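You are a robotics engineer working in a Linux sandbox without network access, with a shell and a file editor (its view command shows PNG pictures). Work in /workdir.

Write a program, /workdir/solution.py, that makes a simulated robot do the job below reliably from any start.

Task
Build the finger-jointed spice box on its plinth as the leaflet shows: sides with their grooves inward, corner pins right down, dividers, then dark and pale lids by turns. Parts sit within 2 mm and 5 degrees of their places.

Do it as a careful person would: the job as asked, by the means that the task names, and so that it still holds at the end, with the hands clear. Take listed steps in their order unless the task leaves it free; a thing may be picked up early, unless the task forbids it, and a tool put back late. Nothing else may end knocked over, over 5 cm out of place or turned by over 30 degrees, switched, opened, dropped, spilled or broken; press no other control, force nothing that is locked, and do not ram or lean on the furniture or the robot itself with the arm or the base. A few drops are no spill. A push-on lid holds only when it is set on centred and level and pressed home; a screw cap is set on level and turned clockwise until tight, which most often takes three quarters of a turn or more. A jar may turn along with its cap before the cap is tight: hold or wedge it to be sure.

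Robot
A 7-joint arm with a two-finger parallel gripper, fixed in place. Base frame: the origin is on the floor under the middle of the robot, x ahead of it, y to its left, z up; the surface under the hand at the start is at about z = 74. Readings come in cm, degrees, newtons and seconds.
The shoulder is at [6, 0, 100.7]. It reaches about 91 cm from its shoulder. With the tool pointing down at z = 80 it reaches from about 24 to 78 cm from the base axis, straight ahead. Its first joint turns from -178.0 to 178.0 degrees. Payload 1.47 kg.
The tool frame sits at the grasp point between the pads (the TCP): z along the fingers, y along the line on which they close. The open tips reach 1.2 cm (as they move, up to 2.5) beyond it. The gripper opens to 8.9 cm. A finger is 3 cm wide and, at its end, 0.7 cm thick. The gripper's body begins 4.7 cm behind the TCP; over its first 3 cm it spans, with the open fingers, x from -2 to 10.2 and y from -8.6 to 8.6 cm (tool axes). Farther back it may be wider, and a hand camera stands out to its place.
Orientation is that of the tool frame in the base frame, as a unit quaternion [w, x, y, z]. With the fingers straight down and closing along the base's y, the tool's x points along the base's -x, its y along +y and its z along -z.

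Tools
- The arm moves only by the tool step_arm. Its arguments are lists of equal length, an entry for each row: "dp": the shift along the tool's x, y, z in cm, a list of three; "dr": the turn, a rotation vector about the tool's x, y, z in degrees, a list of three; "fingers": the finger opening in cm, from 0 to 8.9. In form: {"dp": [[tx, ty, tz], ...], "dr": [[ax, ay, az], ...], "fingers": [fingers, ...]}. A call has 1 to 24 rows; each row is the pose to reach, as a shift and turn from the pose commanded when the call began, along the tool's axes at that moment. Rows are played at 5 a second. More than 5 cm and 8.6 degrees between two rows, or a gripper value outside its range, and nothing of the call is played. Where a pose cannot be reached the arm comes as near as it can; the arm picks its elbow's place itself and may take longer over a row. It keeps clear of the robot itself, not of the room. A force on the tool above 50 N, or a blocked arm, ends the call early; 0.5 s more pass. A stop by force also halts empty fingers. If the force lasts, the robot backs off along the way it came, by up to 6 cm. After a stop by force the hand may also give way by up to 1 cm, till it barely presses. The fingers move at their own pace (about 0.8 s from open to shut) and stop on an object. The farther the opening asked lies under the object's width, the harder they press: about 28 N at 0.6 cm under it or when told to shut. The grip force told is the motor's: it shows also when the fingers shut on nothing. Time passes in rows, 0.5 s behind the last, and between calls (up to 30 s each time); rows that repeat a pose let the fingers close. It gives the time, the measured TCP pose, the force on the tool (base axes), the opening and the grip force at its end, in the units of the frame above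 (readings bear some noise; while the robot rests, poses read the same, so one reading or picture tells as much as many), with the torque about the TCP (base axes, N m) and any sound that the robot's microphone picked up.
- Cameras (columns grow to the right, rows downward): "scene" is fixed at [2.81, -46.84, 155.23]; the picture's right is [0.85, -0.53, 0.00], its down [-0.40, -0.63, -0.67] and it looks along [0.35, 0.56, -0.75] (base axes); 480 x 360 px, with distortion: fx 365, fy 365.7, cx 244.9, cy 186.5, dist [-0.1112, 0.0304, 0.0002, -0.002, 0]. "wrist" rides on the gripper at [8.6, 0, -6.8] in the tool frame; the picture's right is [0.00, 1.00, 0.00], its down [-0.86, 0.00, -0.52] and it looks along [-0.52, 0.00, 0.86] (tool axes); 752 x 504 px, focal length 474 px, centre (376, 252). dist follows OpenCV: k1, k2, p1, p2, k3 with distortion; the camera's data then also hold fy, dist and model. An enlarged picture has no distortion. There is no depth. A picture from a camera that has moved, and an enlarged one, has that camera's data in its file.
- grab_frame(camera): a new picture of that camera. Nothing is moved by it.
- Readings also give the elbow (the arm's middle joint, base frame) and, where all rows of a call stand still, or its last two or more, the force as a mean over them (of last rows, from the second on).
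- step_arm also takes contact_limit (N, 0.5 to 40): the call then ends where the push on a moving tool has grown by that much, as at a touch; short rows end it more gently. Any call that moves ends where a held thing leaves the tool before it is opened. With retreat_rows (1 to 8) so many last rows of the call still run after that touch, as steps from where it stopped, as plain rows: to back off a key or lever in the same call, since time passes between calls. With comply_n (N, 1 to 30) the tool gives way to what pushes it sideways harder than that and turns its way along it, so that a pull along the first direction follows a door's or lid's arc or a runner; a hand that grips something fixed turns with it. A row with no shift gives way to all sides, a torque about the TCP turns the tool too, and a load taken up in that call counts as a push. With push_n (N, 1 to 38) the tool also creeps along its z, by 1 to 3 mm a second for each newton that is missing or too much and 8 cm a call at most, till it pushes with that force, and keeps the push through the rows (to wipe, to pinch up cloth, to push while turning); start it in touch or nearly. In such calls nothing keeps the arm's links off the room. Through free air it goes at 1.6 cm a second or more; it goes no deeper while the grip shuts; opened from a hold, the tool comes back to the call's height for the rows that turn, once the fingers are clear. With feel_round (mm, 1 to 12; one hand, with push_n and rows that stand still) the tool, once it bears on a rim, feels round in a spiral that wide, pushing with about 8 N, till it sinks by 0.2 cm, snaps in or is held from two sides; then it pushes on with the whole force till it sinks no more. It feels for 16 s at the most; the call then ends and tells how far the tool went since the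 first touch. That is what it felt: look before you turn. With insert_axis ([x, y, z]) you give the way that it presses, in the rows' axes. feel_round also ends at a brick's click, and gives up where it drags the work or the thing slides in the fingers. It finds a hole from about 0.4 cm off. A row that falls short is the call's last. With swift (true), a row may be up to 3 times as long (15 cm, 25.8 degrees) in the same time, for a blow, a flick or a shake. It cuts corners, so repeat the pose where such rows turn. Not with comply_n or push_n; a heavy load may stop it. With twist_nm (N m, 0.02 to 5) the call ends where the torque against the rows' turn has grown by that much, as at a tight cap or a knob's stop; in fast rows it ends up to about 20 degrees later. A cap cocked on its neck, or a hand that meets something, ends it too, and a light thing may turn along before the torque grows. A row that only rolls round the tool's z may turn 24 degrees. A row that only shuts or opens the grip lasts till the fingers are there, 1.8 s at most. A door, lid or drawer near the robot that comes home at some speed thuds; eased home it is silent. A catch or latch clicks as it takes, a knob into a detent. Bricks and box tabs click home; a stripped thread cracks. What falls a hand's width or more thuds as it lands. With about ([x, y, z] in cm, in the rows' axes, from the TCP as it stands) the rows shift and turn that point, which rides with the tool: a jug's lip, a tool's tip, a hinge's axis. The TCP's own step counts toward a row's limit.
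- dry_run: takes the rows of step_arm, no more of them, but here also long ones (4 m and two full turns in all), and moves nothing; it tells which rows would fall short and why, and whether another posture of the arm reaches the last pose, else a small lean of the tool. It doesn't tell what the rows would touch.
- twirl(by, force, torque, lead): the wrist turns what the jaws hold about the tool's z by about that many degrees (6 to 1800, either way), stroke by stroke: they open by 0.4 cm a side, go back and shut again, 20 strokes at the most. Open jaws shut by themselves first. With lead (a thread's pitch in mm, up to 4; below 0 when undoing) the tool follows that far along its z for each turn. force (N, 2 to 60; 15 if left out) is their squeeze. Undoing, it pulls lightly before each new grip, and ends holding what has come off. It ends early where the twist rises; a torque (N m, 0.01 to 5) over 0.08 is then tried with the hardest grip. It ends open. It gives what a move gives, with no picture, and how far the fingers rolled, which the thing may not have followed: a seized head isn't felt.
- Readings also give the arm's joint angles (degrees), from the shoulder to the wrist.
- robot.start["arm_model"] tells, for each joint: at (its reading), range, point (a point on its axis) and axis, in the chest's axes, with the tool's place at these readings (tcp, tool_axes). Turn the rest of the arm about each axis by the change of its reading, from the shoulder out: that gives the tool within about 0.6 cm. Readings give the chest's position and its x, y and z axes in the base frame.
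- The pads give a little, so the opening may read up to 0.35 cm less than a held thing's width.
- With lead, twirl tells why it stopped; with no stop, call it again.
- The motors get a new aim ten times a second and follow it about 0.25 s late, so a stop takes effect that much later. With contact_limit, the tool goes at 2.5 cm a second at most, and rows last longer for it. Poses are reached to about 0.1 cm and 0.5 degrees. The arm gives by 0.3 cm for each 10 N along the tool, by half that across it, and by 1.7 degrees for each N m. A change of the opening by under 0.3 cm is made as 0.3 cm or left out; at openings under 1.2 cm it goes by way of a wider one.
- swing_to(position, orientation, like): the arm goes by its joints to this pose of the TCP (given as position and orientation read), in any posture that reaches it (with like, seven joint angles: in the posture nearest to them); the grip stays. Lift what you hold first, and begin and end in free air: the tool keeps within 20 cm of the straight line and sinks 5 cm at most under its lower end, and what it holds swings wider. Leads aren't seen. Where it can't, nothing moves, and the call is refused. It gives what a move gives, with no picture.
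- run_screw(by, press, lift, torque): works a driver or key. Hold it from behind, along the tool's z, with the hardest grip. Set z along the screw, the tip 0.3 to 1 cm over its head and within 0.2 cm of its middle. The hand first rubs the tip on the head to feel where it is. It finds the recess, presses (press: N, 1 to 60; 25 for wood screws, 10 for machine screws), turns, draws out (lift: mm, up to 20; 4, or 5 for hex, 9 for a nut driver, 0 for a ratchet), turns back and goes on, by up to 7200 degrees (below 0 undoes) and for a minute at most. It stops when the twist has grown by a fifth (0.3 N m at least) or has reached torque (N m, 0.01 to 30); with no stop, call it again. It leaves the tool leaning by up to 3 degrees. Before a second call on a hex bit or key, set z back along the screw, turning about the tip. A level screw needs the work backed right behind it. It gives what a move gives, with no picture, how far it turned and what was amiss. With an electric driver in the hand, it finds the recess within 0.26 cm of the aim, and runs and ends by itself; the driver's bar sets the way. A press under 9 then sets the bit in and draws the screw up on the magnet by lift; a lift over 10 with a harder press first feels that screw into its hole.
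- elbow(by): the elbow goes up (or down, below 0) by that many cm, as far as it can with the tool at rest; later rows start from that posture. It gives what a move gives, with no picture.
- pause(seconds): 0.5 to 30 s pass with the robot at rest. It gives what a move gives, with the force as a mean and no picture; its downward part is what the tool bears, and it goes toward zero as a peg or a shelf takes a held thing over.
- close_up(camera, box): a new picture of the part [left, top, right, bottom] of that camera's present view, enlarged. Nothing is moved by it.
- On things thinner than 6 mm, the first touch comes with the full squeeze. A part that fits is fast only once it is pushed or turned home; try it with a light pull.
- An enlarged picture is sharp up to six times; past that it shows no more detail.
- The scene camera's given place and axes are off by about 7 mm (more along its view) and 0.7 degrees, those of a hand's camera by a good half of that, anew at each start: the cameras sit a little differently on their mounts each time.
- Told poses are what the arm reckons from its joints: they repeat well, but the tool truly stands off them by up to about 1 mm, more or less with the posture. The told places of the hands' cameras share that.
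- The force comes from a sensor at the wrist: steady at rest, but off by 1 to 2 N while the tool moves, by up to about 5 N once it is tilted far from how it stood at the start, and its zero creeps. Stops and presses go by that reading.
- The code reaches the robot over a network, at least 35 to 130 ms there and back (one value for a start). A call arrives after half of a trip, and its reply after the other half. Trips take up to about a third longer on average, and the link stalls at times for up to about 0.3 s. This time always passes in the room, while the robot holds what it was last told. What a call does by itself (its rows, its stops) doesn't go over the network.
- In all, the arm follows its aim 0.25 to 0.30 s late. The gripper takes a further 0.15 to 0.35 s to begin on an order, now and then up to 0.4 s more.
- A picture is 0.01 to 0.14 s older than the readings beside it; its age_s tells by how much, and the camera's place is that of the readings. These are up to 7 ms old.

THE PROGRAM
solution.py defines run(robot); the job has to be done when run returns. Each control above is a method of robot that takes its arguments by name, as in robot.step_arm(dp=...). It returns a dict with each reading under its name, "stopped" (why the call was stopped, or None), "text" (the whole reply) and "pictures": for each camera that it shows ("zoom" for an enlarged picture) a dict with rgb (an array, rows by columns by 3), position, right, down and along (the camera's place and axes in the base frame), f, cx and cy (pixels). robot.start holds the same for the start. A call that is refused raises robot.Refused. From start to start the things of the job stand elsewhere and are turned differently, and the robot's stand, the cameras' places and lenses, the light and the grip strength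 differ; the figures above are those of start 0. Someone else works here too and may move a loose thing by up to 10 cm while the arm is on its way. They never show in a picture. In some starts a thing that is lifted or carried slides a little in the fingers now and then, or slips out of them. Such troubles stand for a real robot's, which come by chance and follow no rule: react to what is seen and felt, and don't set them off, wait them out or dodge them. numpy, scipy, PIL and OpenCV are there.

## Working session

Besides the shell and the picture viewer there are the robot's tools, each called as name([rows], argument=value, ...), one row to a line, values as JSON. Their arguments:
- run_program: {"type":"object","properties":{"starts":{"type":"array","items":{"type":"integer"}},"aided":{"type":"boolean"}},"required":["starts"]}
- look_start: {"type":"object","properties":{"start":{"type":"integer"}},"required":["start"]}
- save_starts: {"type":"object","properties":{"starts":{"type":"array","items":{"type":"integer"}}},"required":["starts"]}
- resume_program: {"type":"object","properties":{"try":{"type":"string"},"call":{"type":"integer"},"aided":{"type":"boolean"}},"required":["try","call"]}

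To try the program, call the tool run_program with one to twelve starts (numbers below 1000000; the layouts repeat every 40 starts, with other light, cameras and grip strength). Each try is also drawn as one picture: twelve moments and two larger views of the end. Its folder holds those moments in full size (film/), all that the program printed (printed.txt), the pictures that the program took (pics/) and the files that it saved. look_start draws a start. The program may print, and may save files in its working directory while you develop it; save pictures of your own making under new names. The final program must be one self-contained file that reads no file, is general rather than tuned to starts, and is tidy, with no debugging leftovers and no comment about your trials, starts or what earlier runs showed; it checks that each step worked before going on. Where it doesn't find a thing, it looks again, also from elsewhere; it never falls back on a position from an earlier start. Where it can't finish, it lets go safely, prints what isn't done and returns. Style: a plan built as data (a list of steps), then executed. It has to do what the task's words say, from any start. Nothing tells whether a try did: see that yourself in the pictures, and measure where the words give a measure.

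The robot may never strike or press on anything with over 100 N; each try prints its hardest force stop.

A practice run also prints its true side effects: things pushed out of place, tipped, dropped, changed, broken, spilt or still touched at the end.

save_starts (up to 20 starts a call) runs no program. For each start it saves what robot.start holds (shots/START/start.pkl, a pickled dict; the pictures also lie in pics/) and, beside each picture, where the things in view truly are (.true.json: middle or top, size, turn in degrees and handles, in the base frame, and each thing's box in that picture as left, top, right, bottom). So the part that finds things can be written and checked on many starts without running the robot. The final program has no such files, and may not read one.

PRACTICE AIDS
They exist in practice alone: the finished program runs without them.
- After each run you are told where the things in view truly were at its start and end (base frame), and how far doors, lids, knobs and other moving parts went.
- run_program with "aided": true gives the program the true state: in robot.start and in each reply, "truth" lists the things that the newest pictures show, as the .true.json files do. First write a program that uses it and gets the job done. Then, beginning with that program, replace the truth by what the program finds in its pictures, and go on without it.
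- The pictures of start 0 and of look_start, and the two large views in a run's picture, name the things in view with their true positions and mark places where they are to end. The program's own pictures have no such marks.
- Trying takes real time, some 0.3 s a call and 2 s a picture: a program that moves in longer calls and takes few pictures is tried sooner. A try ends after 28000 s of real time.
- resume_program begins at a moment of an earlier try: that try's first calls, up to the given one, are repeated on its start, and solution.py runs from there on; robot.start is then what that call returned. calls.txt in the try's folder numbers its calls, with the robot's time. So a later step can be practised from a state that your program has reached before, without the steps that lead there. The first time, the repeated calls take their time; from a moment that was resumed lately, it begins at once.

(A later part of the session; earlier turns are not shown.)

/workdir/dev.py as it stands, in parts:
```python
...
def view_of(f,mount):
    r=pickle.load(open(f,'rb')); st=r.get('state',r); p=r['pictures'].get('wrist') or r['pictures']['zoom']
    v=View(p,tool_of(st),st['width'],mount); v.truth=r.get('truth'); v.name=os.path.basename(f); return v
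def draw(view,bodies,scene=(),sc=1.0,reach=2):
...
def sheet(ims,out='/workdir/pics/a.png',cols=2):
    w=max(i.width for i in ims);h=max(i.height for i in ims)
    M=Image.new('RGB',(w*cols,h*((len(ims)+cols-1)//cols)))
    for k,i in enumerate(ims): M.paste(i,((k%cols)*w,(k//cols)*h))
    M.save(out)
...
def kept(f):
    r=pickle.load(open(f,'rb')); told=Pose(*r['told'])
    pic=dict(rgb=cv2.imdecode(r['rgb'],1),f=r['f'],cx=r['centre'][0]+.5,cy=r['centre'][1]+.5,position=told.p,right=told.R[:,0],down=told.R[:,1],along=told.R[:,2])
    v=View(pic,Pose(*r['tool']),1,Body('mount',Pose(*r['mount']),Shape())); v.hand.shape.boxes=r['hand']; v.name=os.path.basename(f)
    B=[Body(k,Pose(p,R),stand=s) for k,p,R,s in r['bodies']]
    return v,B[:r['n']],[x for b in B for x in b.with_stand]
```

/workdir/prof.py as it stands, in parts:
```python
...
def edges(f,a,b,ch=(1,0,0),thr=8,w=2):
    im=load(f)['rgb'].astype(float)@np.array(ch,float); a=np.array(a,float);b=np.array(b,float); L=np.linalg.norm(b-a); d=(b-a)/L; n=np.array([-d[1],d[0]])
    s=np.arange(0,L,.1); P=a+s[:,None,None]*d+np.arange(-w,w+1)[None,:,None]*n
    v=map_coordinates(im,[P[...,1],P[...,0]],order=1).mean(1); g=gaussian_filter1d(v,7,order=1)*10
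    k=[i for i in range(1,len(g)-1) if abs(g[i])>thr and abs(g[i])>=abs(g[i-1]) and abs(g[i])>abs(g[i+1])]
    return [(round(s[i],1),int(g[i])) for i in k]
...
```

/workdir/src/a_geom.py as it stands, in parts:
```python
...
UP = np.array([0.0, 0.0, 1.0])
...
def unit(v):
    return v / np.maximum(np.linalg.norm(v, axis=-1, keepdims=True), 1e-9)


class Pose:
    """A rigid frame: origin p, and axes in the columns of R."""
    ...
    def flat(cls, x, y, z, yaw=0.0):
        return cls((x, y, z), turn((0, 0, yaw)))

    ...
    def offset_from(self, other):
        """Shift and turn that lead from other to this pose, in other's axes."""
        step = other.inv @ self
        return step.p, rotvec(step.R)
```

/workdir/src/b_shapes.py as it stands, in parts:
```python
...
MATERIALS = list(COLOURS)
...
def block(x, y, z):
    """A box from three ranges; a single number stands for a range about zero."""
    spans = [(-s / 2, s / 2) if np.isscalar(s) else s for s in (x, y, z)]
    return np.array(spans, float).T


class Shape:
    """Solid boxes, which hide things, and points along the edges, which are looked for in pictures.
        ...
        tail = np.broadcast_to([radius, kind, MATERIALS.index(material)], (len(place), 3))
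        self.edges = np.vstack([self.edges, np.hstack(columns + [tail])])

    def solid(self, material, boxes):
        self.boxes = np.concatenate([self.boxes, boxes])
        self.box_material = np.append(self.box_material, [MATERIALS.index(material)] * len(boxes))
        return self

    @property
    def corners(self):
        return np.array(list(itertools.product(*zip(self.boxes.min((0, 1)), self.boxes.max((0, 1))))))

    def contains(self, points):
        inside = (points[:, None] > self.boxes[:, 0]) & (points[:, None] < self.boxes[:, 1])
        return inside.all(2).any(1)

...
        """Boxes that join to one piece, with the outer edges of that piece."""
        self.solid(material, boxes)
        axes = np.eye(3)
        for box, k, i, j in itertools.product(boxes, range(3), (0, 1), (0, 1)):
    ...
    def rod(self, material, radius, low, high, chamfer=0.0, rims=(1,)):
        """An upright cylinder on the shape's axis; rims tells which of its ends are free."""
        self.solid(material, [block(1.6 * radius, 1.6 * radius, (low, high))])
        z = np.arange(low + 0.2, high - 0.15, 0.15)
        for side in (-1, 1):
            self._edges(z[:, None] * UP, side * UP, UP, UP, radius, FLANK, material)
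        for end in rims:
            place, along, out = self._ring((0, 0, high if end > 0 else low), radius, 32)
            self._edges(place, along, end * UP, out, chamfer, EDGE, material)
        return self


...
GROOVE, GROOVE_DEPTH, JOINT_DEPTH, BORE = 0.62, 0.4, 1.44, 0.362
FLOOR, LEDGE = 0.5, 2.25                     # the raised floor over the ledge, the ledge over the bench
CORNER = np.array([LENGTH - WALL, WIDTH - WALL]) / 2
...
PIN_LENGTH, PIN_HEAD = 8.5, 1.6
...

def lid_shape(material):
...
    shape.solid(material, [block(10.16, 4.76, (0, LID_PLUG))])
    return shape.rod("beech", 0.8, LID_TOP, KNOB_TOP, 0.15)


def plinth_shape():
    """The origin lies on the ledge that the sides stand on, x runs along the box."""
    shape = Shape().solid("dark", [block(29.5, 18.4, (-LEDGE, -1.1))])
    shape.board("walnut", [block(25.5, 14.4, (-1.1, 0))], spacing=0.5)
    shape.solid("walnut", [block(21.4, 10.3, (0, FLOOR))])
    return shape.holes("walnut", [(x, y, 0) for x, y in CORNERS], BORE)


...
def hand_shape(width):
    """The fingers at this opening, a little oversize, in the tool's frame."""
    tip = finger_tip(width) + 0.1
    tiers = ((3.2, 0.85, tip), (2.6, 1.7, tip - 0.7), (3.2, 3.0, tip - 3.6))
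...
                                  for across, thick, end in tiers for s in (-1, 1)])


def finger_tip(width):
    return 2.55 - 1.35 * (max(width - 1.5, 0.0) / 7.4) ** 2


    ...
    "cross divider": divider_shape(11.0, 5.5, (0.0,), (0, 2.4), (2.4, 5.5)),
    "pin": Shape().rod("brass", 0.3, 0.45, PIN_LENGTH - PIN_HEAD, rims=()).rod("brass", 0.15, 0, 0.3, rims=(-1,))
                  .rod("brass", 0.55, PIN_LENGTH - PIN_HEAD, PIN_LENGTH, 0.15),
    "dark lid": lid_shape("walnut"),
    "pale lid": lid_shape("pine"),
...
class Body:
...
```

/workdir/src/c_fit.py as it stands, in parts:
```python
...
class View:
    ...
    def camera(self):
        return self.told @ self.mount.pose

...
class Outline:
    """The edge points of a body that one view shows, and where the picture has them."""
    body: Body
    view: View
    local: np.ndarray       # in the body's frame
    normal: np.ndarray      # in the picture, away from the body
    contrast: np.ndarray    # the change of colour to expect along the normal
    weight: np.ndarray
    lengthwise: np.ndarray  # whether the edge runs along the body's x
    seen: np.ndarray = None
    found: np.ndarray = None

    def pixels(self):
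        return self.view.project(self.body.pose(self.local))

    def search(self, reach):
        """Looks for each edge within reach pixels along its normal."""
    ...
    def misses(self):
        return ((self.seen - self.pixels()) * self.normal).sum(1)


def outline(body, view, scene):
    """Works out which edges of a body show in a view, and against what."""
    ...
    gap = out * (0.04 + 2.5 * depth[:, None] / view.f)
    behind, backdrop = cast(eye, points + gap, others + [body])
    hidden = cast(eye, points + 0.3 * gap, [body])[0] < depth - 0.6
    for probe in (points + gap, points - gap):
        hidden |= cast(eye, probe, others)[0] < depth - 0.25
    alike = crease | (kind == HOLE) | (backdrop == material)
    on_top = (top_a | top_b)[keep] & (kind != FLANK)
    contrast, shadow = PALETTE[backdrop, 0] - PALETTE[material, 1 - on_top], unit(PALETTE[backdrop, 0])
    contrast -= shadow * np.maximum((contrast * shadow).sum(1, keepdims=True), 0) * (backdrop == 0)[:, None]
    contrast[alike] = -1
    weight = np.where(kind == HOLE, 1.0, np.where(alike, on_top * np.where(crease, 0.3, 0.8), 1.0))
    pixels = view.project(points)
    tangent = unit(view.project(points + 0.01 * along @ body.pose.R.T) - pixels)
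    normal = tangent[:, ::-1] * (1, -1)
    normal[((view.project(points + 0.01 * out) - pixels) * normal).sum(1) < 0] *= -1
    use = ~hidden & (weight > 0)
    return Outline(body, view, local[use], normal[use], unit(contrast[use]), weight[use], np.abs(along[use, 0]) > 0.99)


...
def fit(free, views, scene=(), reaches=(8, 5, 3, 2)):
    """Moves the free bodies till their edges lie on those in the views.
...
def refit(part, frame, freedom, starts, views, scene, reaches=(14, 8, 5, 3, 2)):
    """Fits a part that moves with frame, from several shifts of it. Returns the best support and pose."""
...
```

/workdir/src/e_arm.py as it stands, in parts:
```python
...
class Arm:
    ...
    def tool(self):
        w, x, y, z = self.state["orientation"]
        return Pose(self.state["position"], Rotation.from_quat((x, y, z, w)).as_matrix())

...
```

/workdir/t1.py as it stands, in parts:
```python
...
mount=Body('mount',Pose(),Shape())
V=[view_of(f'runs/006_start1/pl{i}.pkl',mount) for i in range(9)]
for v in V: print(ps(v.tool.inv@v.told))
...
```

View /workdir/pics/a.png

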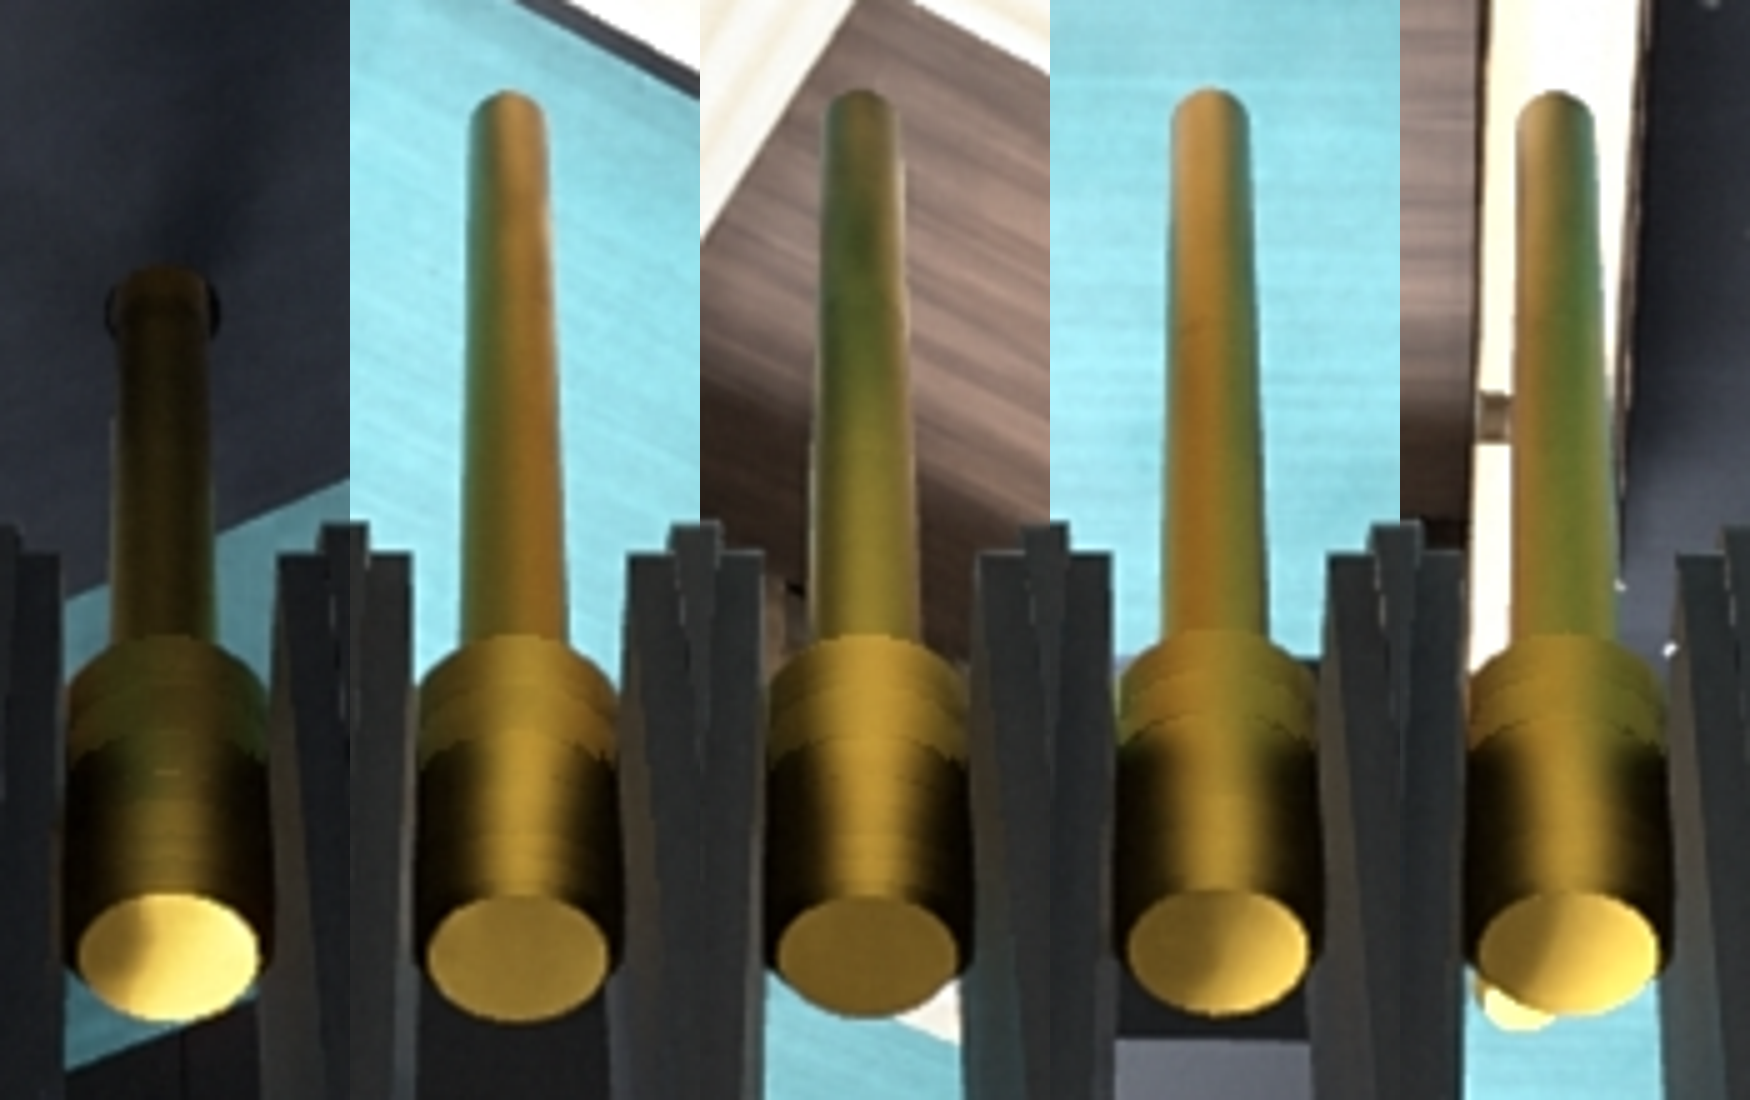

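```bash
cd /workdir && python3 - <<'E'
from dev import *
mount=Body('mount',Pose(),Shape())
V=[view_of(f'runs/006_start1/pl{i}.pkl',mount) for i in range(9)]
pl=Body('plinth',Pose.flat(46.8,20.3,76.3,90))
fit({pl:(1,1,1,0,0,2),mount:(.3,.3,.3,.4,.4,.4)},V,reaches=(16,10,6,4,3,2,2))
for top in (-.6,-.7,-.8,-.9,-1.0,-1.1):
    base=Body('b',pl.pose,Shape().board('dark',[block(30.0,18.9,(-2.22,top))])); acc={}
    for v in V:
        l=outline(base,v,[]); l.search(6); d=np.linalg.norm(base.pose(l.local)-v.camera.p,axis=1); m=l.misses()*d/v.f
        for p,mm,f,w in zip(l.local,m,l.found,l.weight):
            if f and w>.9: acc.setdefault(('end' if abs(p[0])>14.8 else 'long')+(' top' if p[2]>top-.3 else ' bottom'),[]).append(mm)
    print(top,[(k,len(a),float(np.median(a).round(3)),float(np.subtract(*np.percentile(a,[80,20])).round(3))) for k,a in sorted(acc.items())])
v=V[5]; sheet([Image.fromarray(V[i].rgb) for i in (1,5,6,8)])
E
```

```text
-0.6 [('end bottom', 15, 0.078, 0.035), ('end top', 877, -0.195, 0.254), ('long bottom', 233, 0.064, 0.017), ('long top', 1346, -0.118, 0.168)]
-0.7 [('end bottom', 15, 0.076, 0.031), ('end top', 913, -0.185, 0.245), ('long bottom', 233, 0.064, 0.017), ('long top', 1368, -0.102, 0.177)]
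-0.8 [('end bottom', 15, 0.074, 0.031), ('end top', 923, -0.128, 0.104), ('long bottom', 233, 0.064, 0.017), ('long top', 1368, -0.079, 0.082)]
-0.9 [('end bottom', 12, 0.069, 0.023), ('end top', 924, -0.062, 0.074), ('long bottom', 233, 0.064, 0.017), ('long top', 1372, -0.042, 0.104)]
-1.0 [('end bottom', 12, 0.07, 0.018), ('end top', 918, 0.005, 0.072), ('long bottom', 233, 0.064, 0.017), ('long top', 1358, -0.009, 0.144)]
-1.1 [('end bottom', 9, 0.069, 0.014), ('end top', 922, 0.065, 0.08), ('long bottom', 233, 0.064, 0.017), ('long top', 1349, 0.02, 0.183)]
```

View /workdir/pics/a.png

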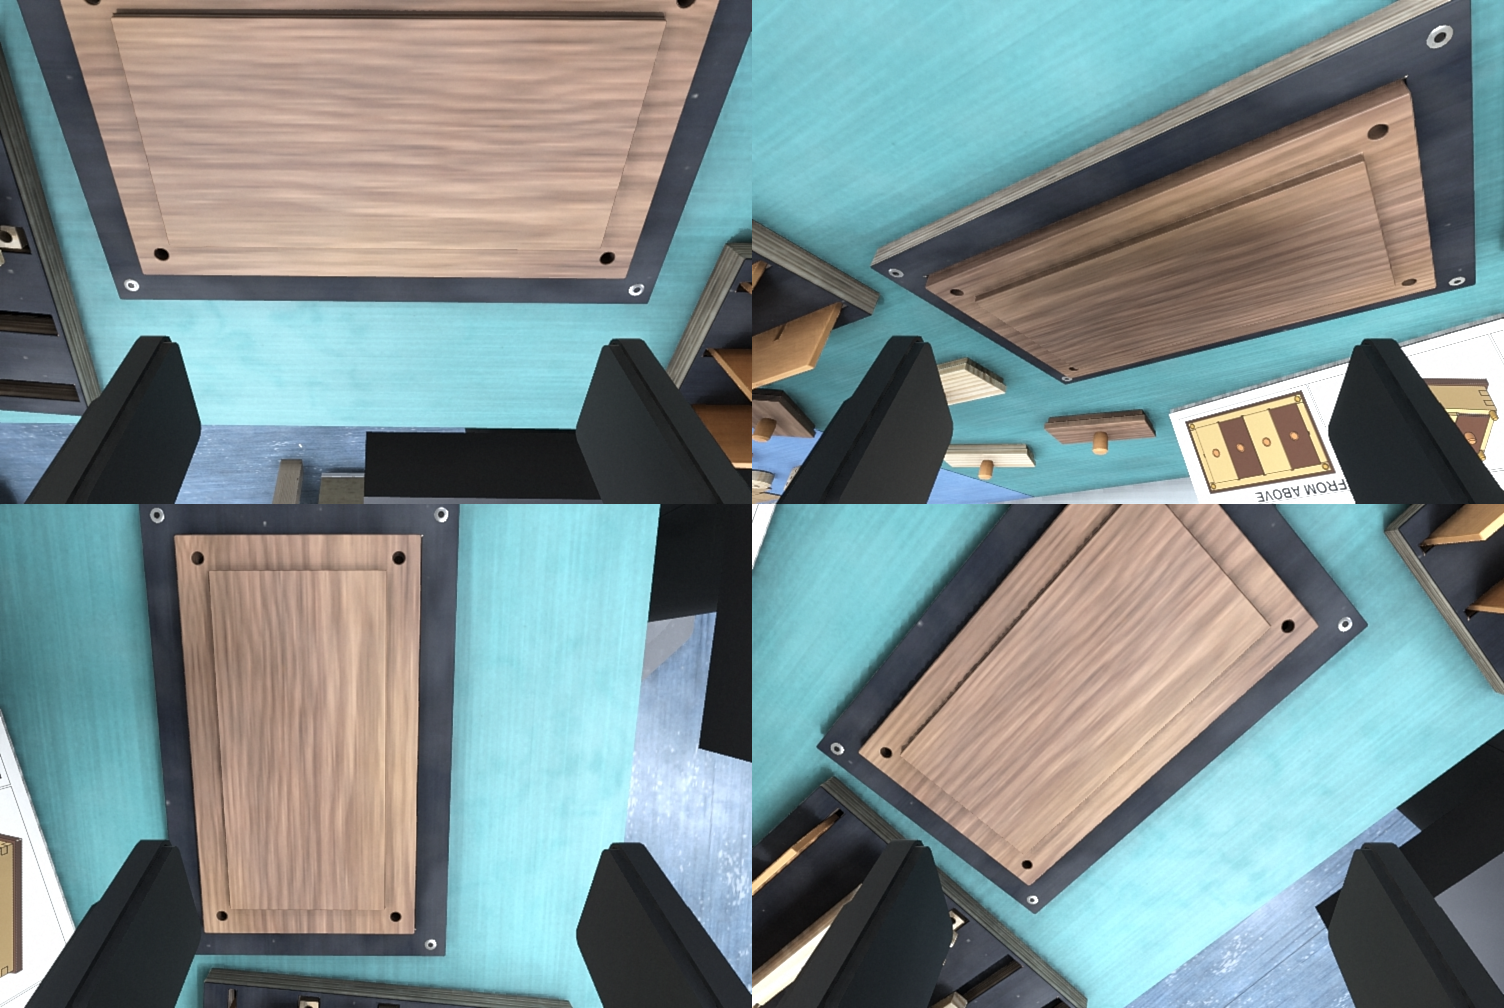

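```bash
cd /workdir && python3 - <<'E'
s=open('src/b_shapes.py').read()
a=s.index('    shape = Shape().solid("dark", [block(29.5'); b=s.index('    shape.solid("walnut", [block(21.4')
s=s[:a]+'''    shape = Shape().board("dark", [block(29.9, 18.8, (-LEDGE, -1.0))], 0.0, 0.5)
    shape.board("walnut", [block(25.5, 14.4, (-1.0, 0))], spacing=0.5)
    shape.edges = shape.edges[shape.edges[:, [8, 11]].max(1) > 0.5]
'''+s[b:]
s=s.replace('FLOOR, LEDGE = 0.5, 2.25','FLOOR, LEDGE = 0.5, 2.2 ')
a=s.index('    "pin": Shape()'); b=s.index('    "dark lid": lid')
s=s[:a]+'    "pin": pin_shape(),\n'+s[b:]
s=s.replace('''def lid_shape''','''def pin_shape():
    neck = PIN_LENGTH - PIN_HEAD
    shape = Shape().rod("brass", 0.15, 0, 0.3, rims=(-1,)).rod("brass", 0.29, 0.45, neck, rims=())
    return shape.rod("brass", 0.55, neck, PIN_LENGTH - 0.1, rims=(-1,)).rod("brass", 0.47, PIN_LENGTH - 0.1, PIN_LENGTH)


def lid_shape''')
s=s.replace('''    def contains(''','''    @property
    def longest_axis(self):
        return np.ptp(self.boxes, axis=(0, 1)).argmax()

    def contains(''')
s=s.replace('z = np.arange(low + 0.2, high - 0.15, 0.15)','z = np.arange(low + 0.2, high - 0.15, 0.25)')
open('src/b_shapes.py','w').write(s)

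s=open('src/c_fit.py').read()
s=s.replace('np.abs(along[use, 0]) > 0.99)','lengthwise[use])')
s=s.replace('''    use = ~hidden & (weight > 0)
''','''    lengthwise = np.abs(along[:, body.shape.longest_axis]) > 0.99
    use = ~hidden & (weight > 0) & ~(crease & (material == MATERIALS.index("dark")))
''')
s=s.replace("whether the edge runs along the body's x","whether the edge runs along the body")
s=s.replace('''    contrast -= shadow * np.maximum((contrast * shadow).sum(1, keepdims=True), 0) * (backdrop == 0)[:, None]
''','''    darkening = (unit(contrast) * shadow).sum(1)
    by_hue = (backdrop == 0) & (darkening > 0) & (darkening < 0.92)     # else a shadow would pass for the edge
    contrast = unit(contrast) - shadow * (darkening * by_hue)[:, None]
''')
s=s.replace('''    tip = finger_tip(width) + 0.1''','''    tip = finger_tip(width) + 0.1''')
open('src/c_fit.py','w').write(s)
E
cat > t7.py <<'E'
from dev import *
ims=[]
for n in (34,35,41,42,48,49,57,58):
    v,B,S=kept(glob.glob(f'runs/012_start1/v{n:03d}_*.pk')[0]); part=B[0]; part.pose=p0=v.tool@Pose((0,0,9.75),np.diag([1,-1,-1]))
    firm, loose = (0.04, 0.05, 0.04, 0.05, 0.4, .1), (0.3, 0.05, 0.4, 0.05, 3, .1)
    G=[refit(part, v.tool, freedom, np.outer(sags, -UP), [v], S, reaches) for freedom, sags, reaches in ((firm, [0.0], (6, 3, 2)), (firm, np.arange(0.3, 1.7, 0.1), (4, 2)),(loose, (0.0, 0.4, 0.8, 1.2), (14, 8, 5, 3, 2)))]
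    print(n,*[x for g in G for x in (round(g[0],2),np.hstack(g[1].offset_from(p0))[[0,1,2,4]])])
    part.pose=G[0][1]; ims.append(draw(v,[part],S,4).crop((355*4,195*4,425*4,415*4)))
sheet(ims,cols=8)
E
python3 t7.py; python3 t1.py | head -24 | tail -15
```

```text
34 0.84 [-0.07  -0.023 -0.027  0.425] 0.59 [-0.022 -0.022 -0.293  0.056] 0.87 [-0.147 -0.027 -0.165 -0.098]
35 0.87 [-0.083 -0.018 -0.031  0.499] 0.68 [-0.088 -0.024 -1.5    0.482] 0.88 [-0.176 -0.022 -0.19  -0.067]
41 0.59 [-0.05  -0.058 -0.034  0.377] 0.43 [-0.024  0.014 -1.21   0.195] 0.64 [-0.136 -0.054 -0.188 -0.087]
42 0.6 [-0.036 -0.044 -0.025  0.263] 0.6 [-0.041 -0.014 -0.293  0.147] 0.63 [-1.077 -0.037 -1.565  5.022]
48 0.89 [-0.06  -0.021 -0.052  0.466] 0.6 [-0.028 -0.019 -0.288  0.071] 0.91 [-0.158 -0.024 -0.231 -0.146]
49 0.71 [ 0.011 -0.013 -0.044  0.099] 0.59 [ 0.042 -0.016 -1.098 -0.575] 0.78 [ 0.417 -0.015 -0.323 -5.366]
57 0.78 [-0.048 -0.007  0.007  0.209] 0.54 [-0.007 -0.007 -0.299  0.031] 0.82 [-0.209 -0.007 -0.307 -0.344]
58 0.76 [-0.05  -0.007  0.004  0.241] 0.63 [ 0.035 -0.006 -1.308 -0.159] 0.84 [-0.156 -0.01  -0.197 -0.055]
dict_values([np.float64(0.6721684363666408)]) 0.5597562789916992
[46.806 20.285 76.221] [-0.02  -0.061 89.879] [-0.234  0.335  0.534] [-0.062 -0.375 -0.172]
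pl0.pkl [-0.012  0.004  0.004] [-0.     0.    -0.004] 0.66 0.19
pl1.pkl [-0.031 -0.017  0.013] [-0.    -0.    -0.031] 0.56 0.04
pl2.pkl [ 0.017 -0.009 -0.008] [ 0.    -0.    -0.016] 0.74 0.14
pl3.pkl [ 0.001  0.005 -0.018] [ 0.    -0.    -0.002] 0.66 0.2
pl4.pkl [ 0.001  0.003 -0.016] [ 0.    -0.    -0.022] 0.66 0.15
pl5.pkl [-0.005  0.013  0.011] [-0.    -0.    -0.037] 0.63 0.19
pl6.pkl [ 0.007 -0.008  0.01 ] [ 0.    -0.    -0.005] 0.71 0.17
pl7.pkl [ 0.001 -0.006  0.013] [ 0.    -0.     0.014] 0.67 0.23
pl8.pkl [0.006 0.01  0.006] [ 0.    -0.    -0.024] 0.61 0.16
end bottom1.0 540 0.137 0.024
end top1.0 446 0.002 0.01
hole xin 228 -0.003 0.015
hole xout 232 0.0 0.02
```

```bash
cd /workdir && python3 t7.py >/dev/null
```

```text
(no output)
```

View /workdir/pics/a.png

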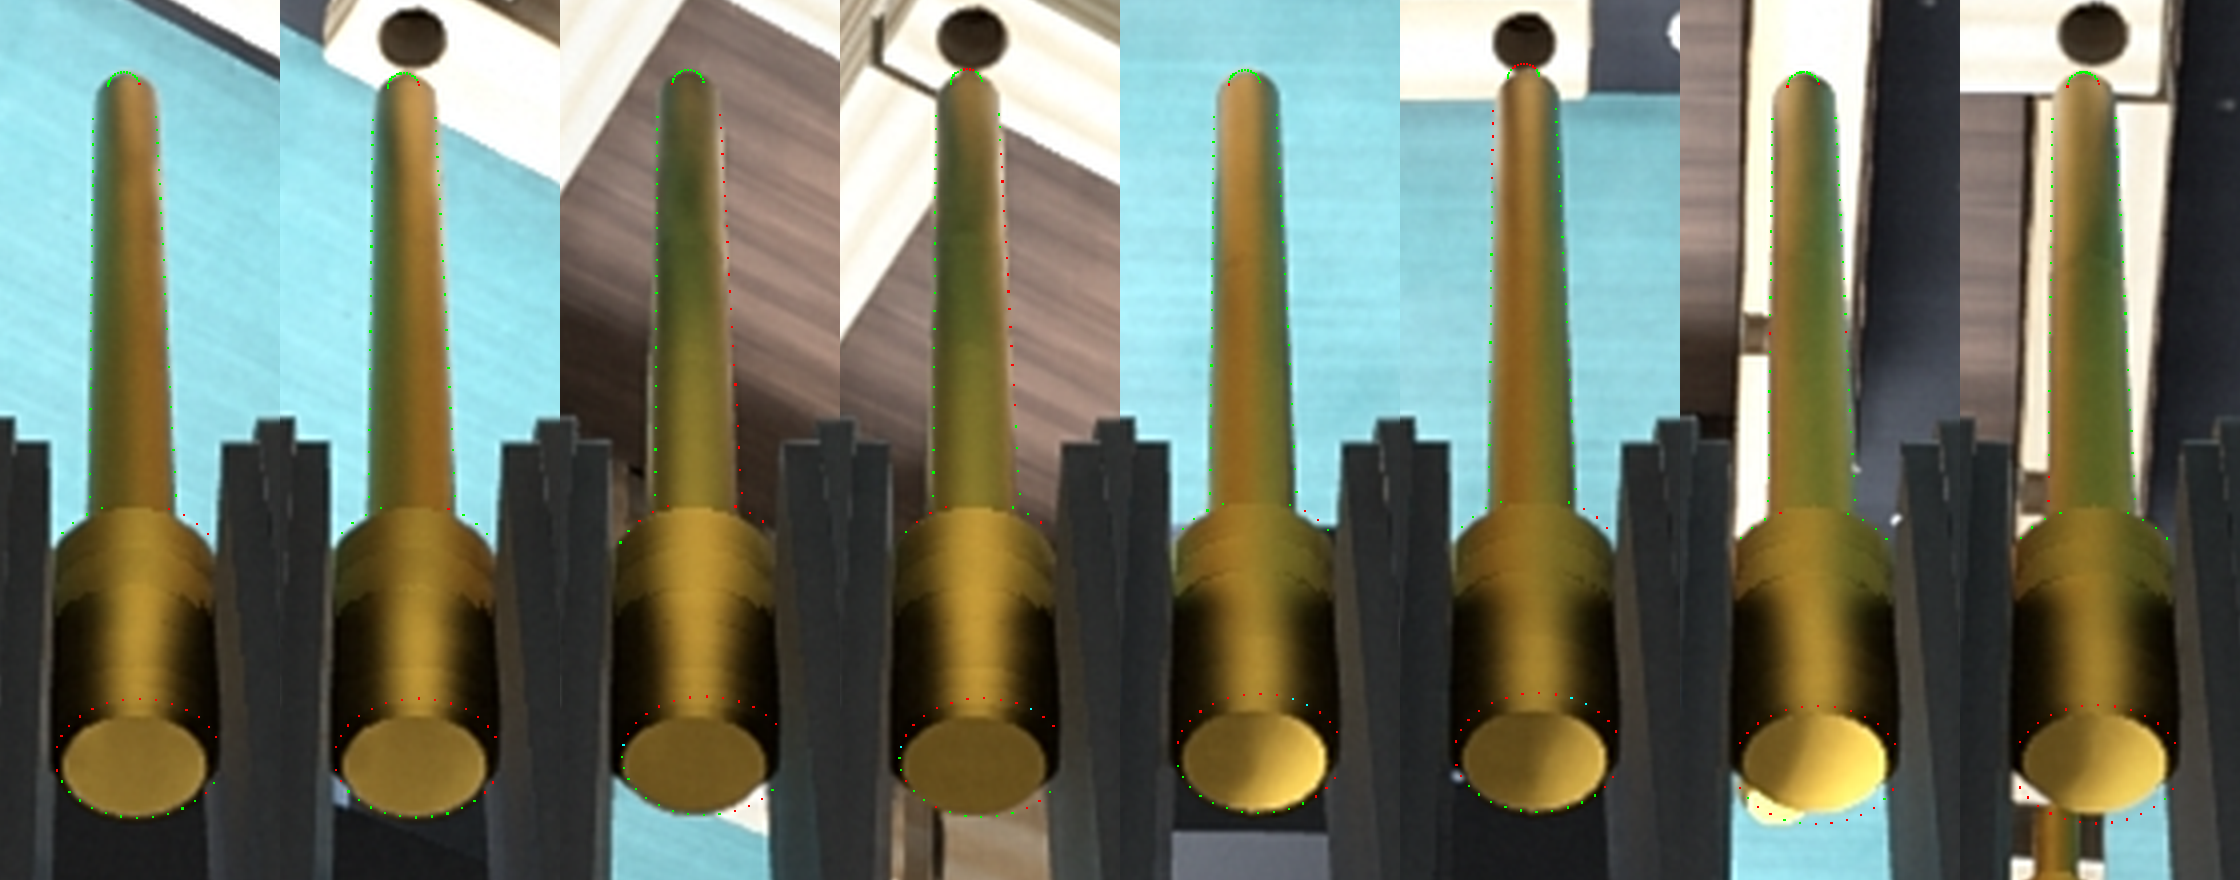

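```bash
cd /workdir && wc -l src/*.py && cat src/a_geom.py src/b_shapes.py
```

```text
   71 src/a_geom.py
  199 src/b_shapes.py
  200 src/c_fit.py
  113 src/d_find.py
  154 src/e_arm.py
  382 src/f_job.py
 1119 total
"""Builds the finger-jointed spice box: sides, corner pins, dividers and lids.

Every part is found by fitting a model of its edges to pictures of the hand camera, measured
again in the fingers, put in by feel and checked by sight. Lengths are in cm, angles in degrees.
"""
import itertools
import math
from collections import Counter
from dataclasses import dataclass, field

import cv2
import numpy as np
from scipy import ndimage
from scipy.spatial.transform import Rotation

UP = np.array([0.0, 0.0, 1.0])


# ---------------------------------------------------------------- poses

def turn(rotvec):
    return Rotation.from_rotvec(rotvec, degrees=True).as_matrix()


def rotvec(matrix):
    return Rotation.from_matrix(matrix).as_rotvec(degrees=True)


def wrap(angle):
    return (angle + 180.0) % 360.0 - 180.0


def heading(vector):
    return math.degrees(math.atan2(vector[1], vector[0]))


def unit(v):
    return v / np.maximum(np.linalg.norm(v, axis=-1, keepdims=True), 1e-9)


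class Pose:
    """A rigid frame: origin p, and axes in the columns of R."""

    def __init__(self, p=(0, 0, 0), R=np.eye(3)):
        self.p, self.R = np.array(p, float), np.array(R, float)

    @classmethod
    def flat(cls, x, y, z, yaw=0.0):
        return cls((x, y, z), turn((0, 0, yaw)))

    def __matmul__(self, other):
        return Pose(self.p + self.R @ other.p, self.R @ other.R)

    def __call__(self, points):
        return np.asarray(points, float) @ self.R.T + self.p

    @property
    def inv(self):
        return Pose(-self.R.T @ self.p, self.R.T)

    @property
    def yaw(self):
        return heading(self.R[:, 0])

    def shifted(self, by):
        return Pose(self.p + by, self.R)

    def offset_from(self, other):
        """Shift and turn that lead from other to this pose, in other's axes."""
        step = other.inv @ self
        return step.p, rotvec(step.R)


# ---------------------------------------------------------------- what the things look like

COLOURS = {                                  # lit from above, in shade, and with glare
    "mat": ((90, 140, 140), (52, 82, 82), (130, 180, 180)),
    "dark": ((42, 43, 46), (18, 16, 14), (66, 68, 78)),
    "walnut": ((131, 106, 87), (95, 76, 62), (160, 132, 111)),
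    "pine": ((221, 198, 162), (150, 125, 96), (240, 236, 230)),
    "beech": ((240, 185, 130), (105, 72, 44), (170, 122, 80)),
    "brass": ((131, 107, 39), (60, 50, 20), (170, 140, 60)),
    "blue": ((106, 140, 182), (72, 87, 100), (150, 175, 205)),
}
MATERIALS = list(COLOURS)
PALETTE = np.array(list(COLOURS.values()), float)
EDGE, HOLE, FLANK = range(3)
CHAMFER = 0.06


def block(x, y, z):
    """A box from three ranges; a single number stands for a range about zero."""
    spans = [(-s / 2, s / 2) if np.isscalar(s) else s for s in (x, y, z)]
    return np.array(spans, float).T


class Shape:
    """Solid boxes, which hide things, and points along the edges, which are looked for in pictures.

    An edge point is a row of: place, direction, the normals of its two faces, radius, kind, material.
    """

    def __init__(self):
        self.boxes, self.box_material, self.edges = np.zeros((0, 2, 3)), np.zeros(0, int), np.zeros((0, 15))

    def _edges(self, place, along, a, b, radius, kind, material):
        columns = [np.broadcast_to(v, place.shape) for v in (place, along, a, b)]
        tail = np.broadcast_to([radius, kind, MATERIALS.index(material)], (len(place), 3))
        self.edges = np.vstack([self.edges, np.hstack(columns + [tail])])

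    def solid(self, material, boxes):
        self.boxes = np.concatenate([self.boxes, boxes])
        self.box_material = np.append(self.box_material, [MATERIALS.index(material)] * len(boxes))
        return self

    @property
    def corners(self):
        return np.array(list(itertools.product(*zip(self.boxes.min((0, 1)), self.boxes.max((0, 1))))))

    @property
    def longest_axis(self):
        return np.ptp(self.boxes, axis=(0, 1)).argmax()

    def contains(self, points):
        inside = (points[:, None] > self.boxes[:, 0]) & (points[:, None] < self.boxes[:, 1])
        return inside.all(2).any(1)

    def board(self, material, boxes, chamfer=CHAMFER, spacing=0.25):
        """Boxes that join to one piece, with the outer edges of that piece."""
        self.solid(material, boxes)
        axes = np.eye(3)
        for box, k, i, j in itertools.product(boxes, range(3), (0, 1), (0, 1)):
            u, v, length = (k + 1) % 3, (k + 2) % 3, box[1, k] - box[0, k]
            count = max(4, round(length / spacing))
            place = np.zeros((count, 3))
            place[:, k] = box[0, k] + length * (np.arange(count) + 1) / (count + 1)
            place[:, u], place[:, v] = box[i, u], box[j, v]
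            a, b = axes[u] * (2 * i - 1), axes[v] * (2 * j - 1)
            covered = [self.contains(place + 0.01 * d) for d in (a + b, a - b, b - a)]
            self._edges(place[~np.any(covered, 0)], axes[k], a, b, chamfer, EDGE, material)
        return self

    def _ring(self, centre, radius, count):
        angle = np.arange(count) * 2 * np.pi / count
        out = np.column_stack([np.cos(angle), np.sin(angle), np.zeros(count)])
        return np.array(centre) + radius * out, np.cross(UP, out), out

    def holes(self, material, centres, radius):
        for centre in centres:
            place, along, out = self._ring(centre, radius, 24)
            self._edges(place, along, UP, -out, 0.0, HOLE, material)
        return self

    def rod(self, material, radius, low, high, chamfer=0.0, rims=(1,)):
        """An upright cylinder on the shape's axis; rims tells which of its ends are free."""
        self.solid(material, [block(1.6 * radius, 1.6 * radius, (low, high))])
        z = np.arange(low + 0.2, high - 0.15, 0.25)
        for side in (-1, 1):
            self._edges(z[:, None] * UP, side * UP, UP, UP, radius, FLANK, material)
        for end in rims:
            place, along, out = self._ring((0, 0, high if end > 0 else low), radius, 32)
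            self._edges(place, along, end * UP, out, chamfer, EDGE, material)
        return self


WALL, HEIGHT, PLY = 1.4, 6.0, 0.5            # thickness and height of a side, thickness of a divider
LENGTH, WIDTH, BAY = 24.3, 13.2, 5.5         # the box from outside, and the pitch of its bays
GROOVE, GROOVE_DEPTH, JOINT_DEPTH, BORE = 0.62, 0.4, 1.44, 0.362
FLOOR, LEDGE = 0.5, 2.2                      # the raised floor over the ledge, the ledge over the bench
CORNER = np.array([LENGTH - WALL, WIDTH - WALL]) / 2
CORNERS = [(sx * CORNER[0], sy * CORNER[1]) for sx in (1, -1) for sy in (1, -1)]
CROSSINGS = (-BAY, 0.0, BAY)
PIN_LENGTH, PIN_HEAD = 8.5, 1.6
LID_TOP, LID_PLUG, KNOB_TOP = 1.3, 0.6, 3.3


def between(half, cuts):
    """The stretches of a length that remain between grooves or slots."""
    marks = [-half] + [c + s * GROOVE / 2 for c in cuts for s in (-1, 1)] + [half]
    return list(zip(marks[::2], marks[1::2]))


def side_shape(length, grooves, fingers):
    """x runs along a side, y points out of its grooved face, z up from its foot."""
    half, back = length / 2 - JOINT_DEPTH, WALL / 2 - GROOVE_DEPTH
    boxes = [block(2 * half, (-WALL / 2, back), (0, HEIGHT))]
    boxes += [block(span, (back, WALL / 2), (0, HEIGHT)) for span in between(half, grooves)]
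    boxes += [block(span, WALL, z) for z in fingers for span in ((half, length / 2), (-length / 2, -half))]
    bores = [(s * (length - WALL) / 2, 0, fingers[-1][1]) for s in (-1, 1)]
    return Shape().board("pine", boxes).holes("pine", bores, BORE)


def divider_shape(length, height, slots, slotted, whole):
    boxes = [block(length, PLY, whole)] + [block(span, PLY, slotted) for span in between(length / 2, slots)]
    return Shape().board("beech", boxes)


def pin_shape():
    neck = PIN_LENGTH - PIN_HEAD
    shape = Shape().rod("brass", 0.15, 0, 0.3, rims=(-1,)).rod("brass", 0.29, 0.45, neck, rims=())
    return shape.rod("brass", 0.55, neck, PIN_LENGTH - 0.1, rims=(-1,)).rod("brass", 0.47, PIN_LENGTH - 0.1, PIN_LENGTH)


def lid_shape(material):
    shape = Shape().board(material, [block(10.8, 5.4, (LID_PLUG, LID_TOP))], 0.08)
    shape.solid(material, [block(10.16, 4.76, (0, LID_PLUG))])
    return shape.rod("beech", 0.8, LID_TOP, KNOB_TOP, 0.15)


def plinth_shape():
    """The origin lies on the ledge that the sides stand on, x runs along the box."""
    shape = Shape().board("dark", [block(29.9, 18.8, (-LEDGE, -1.0))], 0.0, 0.5)
    shape.board("walnut", [block(25.5, 14.4, (-1.0, 0))], spacing=0.5)
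    shape.edges = shape.edges[shape.edges[:, [8, 11]].max(1) > 0.5]
    shape.solid("walnut", [block(21.4, 10.3, (0, FLOOR))])
    return shape.holes("walnut", [(x, y, 0) for x, y in CORNERS], BORE)


def leaflet_shape():
    """The room that the leaning leaflet takes up; the origin is the middle of its foot edge."""
    steps = np.arange(0, 27, 3.0)
    return Shape().solid("pine", [block(43.0, (-20.0, -z / 2), (z, z + 3)) for z in steps])


def hand_shape(width):
    """The fingers at this opening, a little oversize, in the tool's frame."""
    tip = finger_tip(width) + 0.1
    tiers = ((3.2, 0.85, tip), (2.6, 1.7, tip - 0.7), (3.2, 3.0, tip - 3.6))
    return Shape().solid("dark", [block(across, sorted((s * width / 2, s * (width / 2 + thick))), (-4.7, end))
                                  for across, thick, end in tiers for s in (-1, 1)])


def finger_tip(width):
    return 2.55 - 1.35 * (max(width - 1.5, 0.0) / 7.4) ** 2


SHAPES = {
    "long side": side_shape(LENGTH, CROSSINGS, ((0, 1.16), (2.44, 3.56), (4.84, HEIGHT))),
    "short side": side_shape(WIDTH, (0.0,), ((1.24, 2.36), (3.64, 4.76))),
    "long divider": divider_shape(22.1, 4.7, CROSSINGS, (2.3, 4.7), (0, 2.3)),
    "cross divider": divider_shape(11.0, 5.5, (0.0,), (0, 2.4), (2.4, 5.5)),
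    "pin": pin_shape(),
    "dark lid": lid_shape("walnut"),
    "pale lid": lid_shape("pine"),
    "plinth": plinth_shape(),
    "leaflet": leaflet_shape(),
    "rack": Shape().solid("dark", [block(27.0, 6.0, (-0.4, 1.4))]),
    "pin block": Shape().solid("dark", [block(4.0, 4.0, (-0.6, 3.0))]),
}


@dataclass(eq=False)
class Body:
    kind: str
    pose: Pose
    shape: Shape = None
    stand: str = None                               # what it stands in, till it is picked
    riders: list = field(default_factory=list)      # the bodies that stand on it

    def __post_init__(self):
        self.shape = self.shape or SHAPES[self.kind]

    def put(self, pose):
        for rider in self.riders:
            rider.pose = pose @ self.pose.inv @ rider.pose
        self.pose = pose

    @property
    def with_stand(self):
        return [self] + ([Body(self.stand, self.pose)] if self.stand else [])
```

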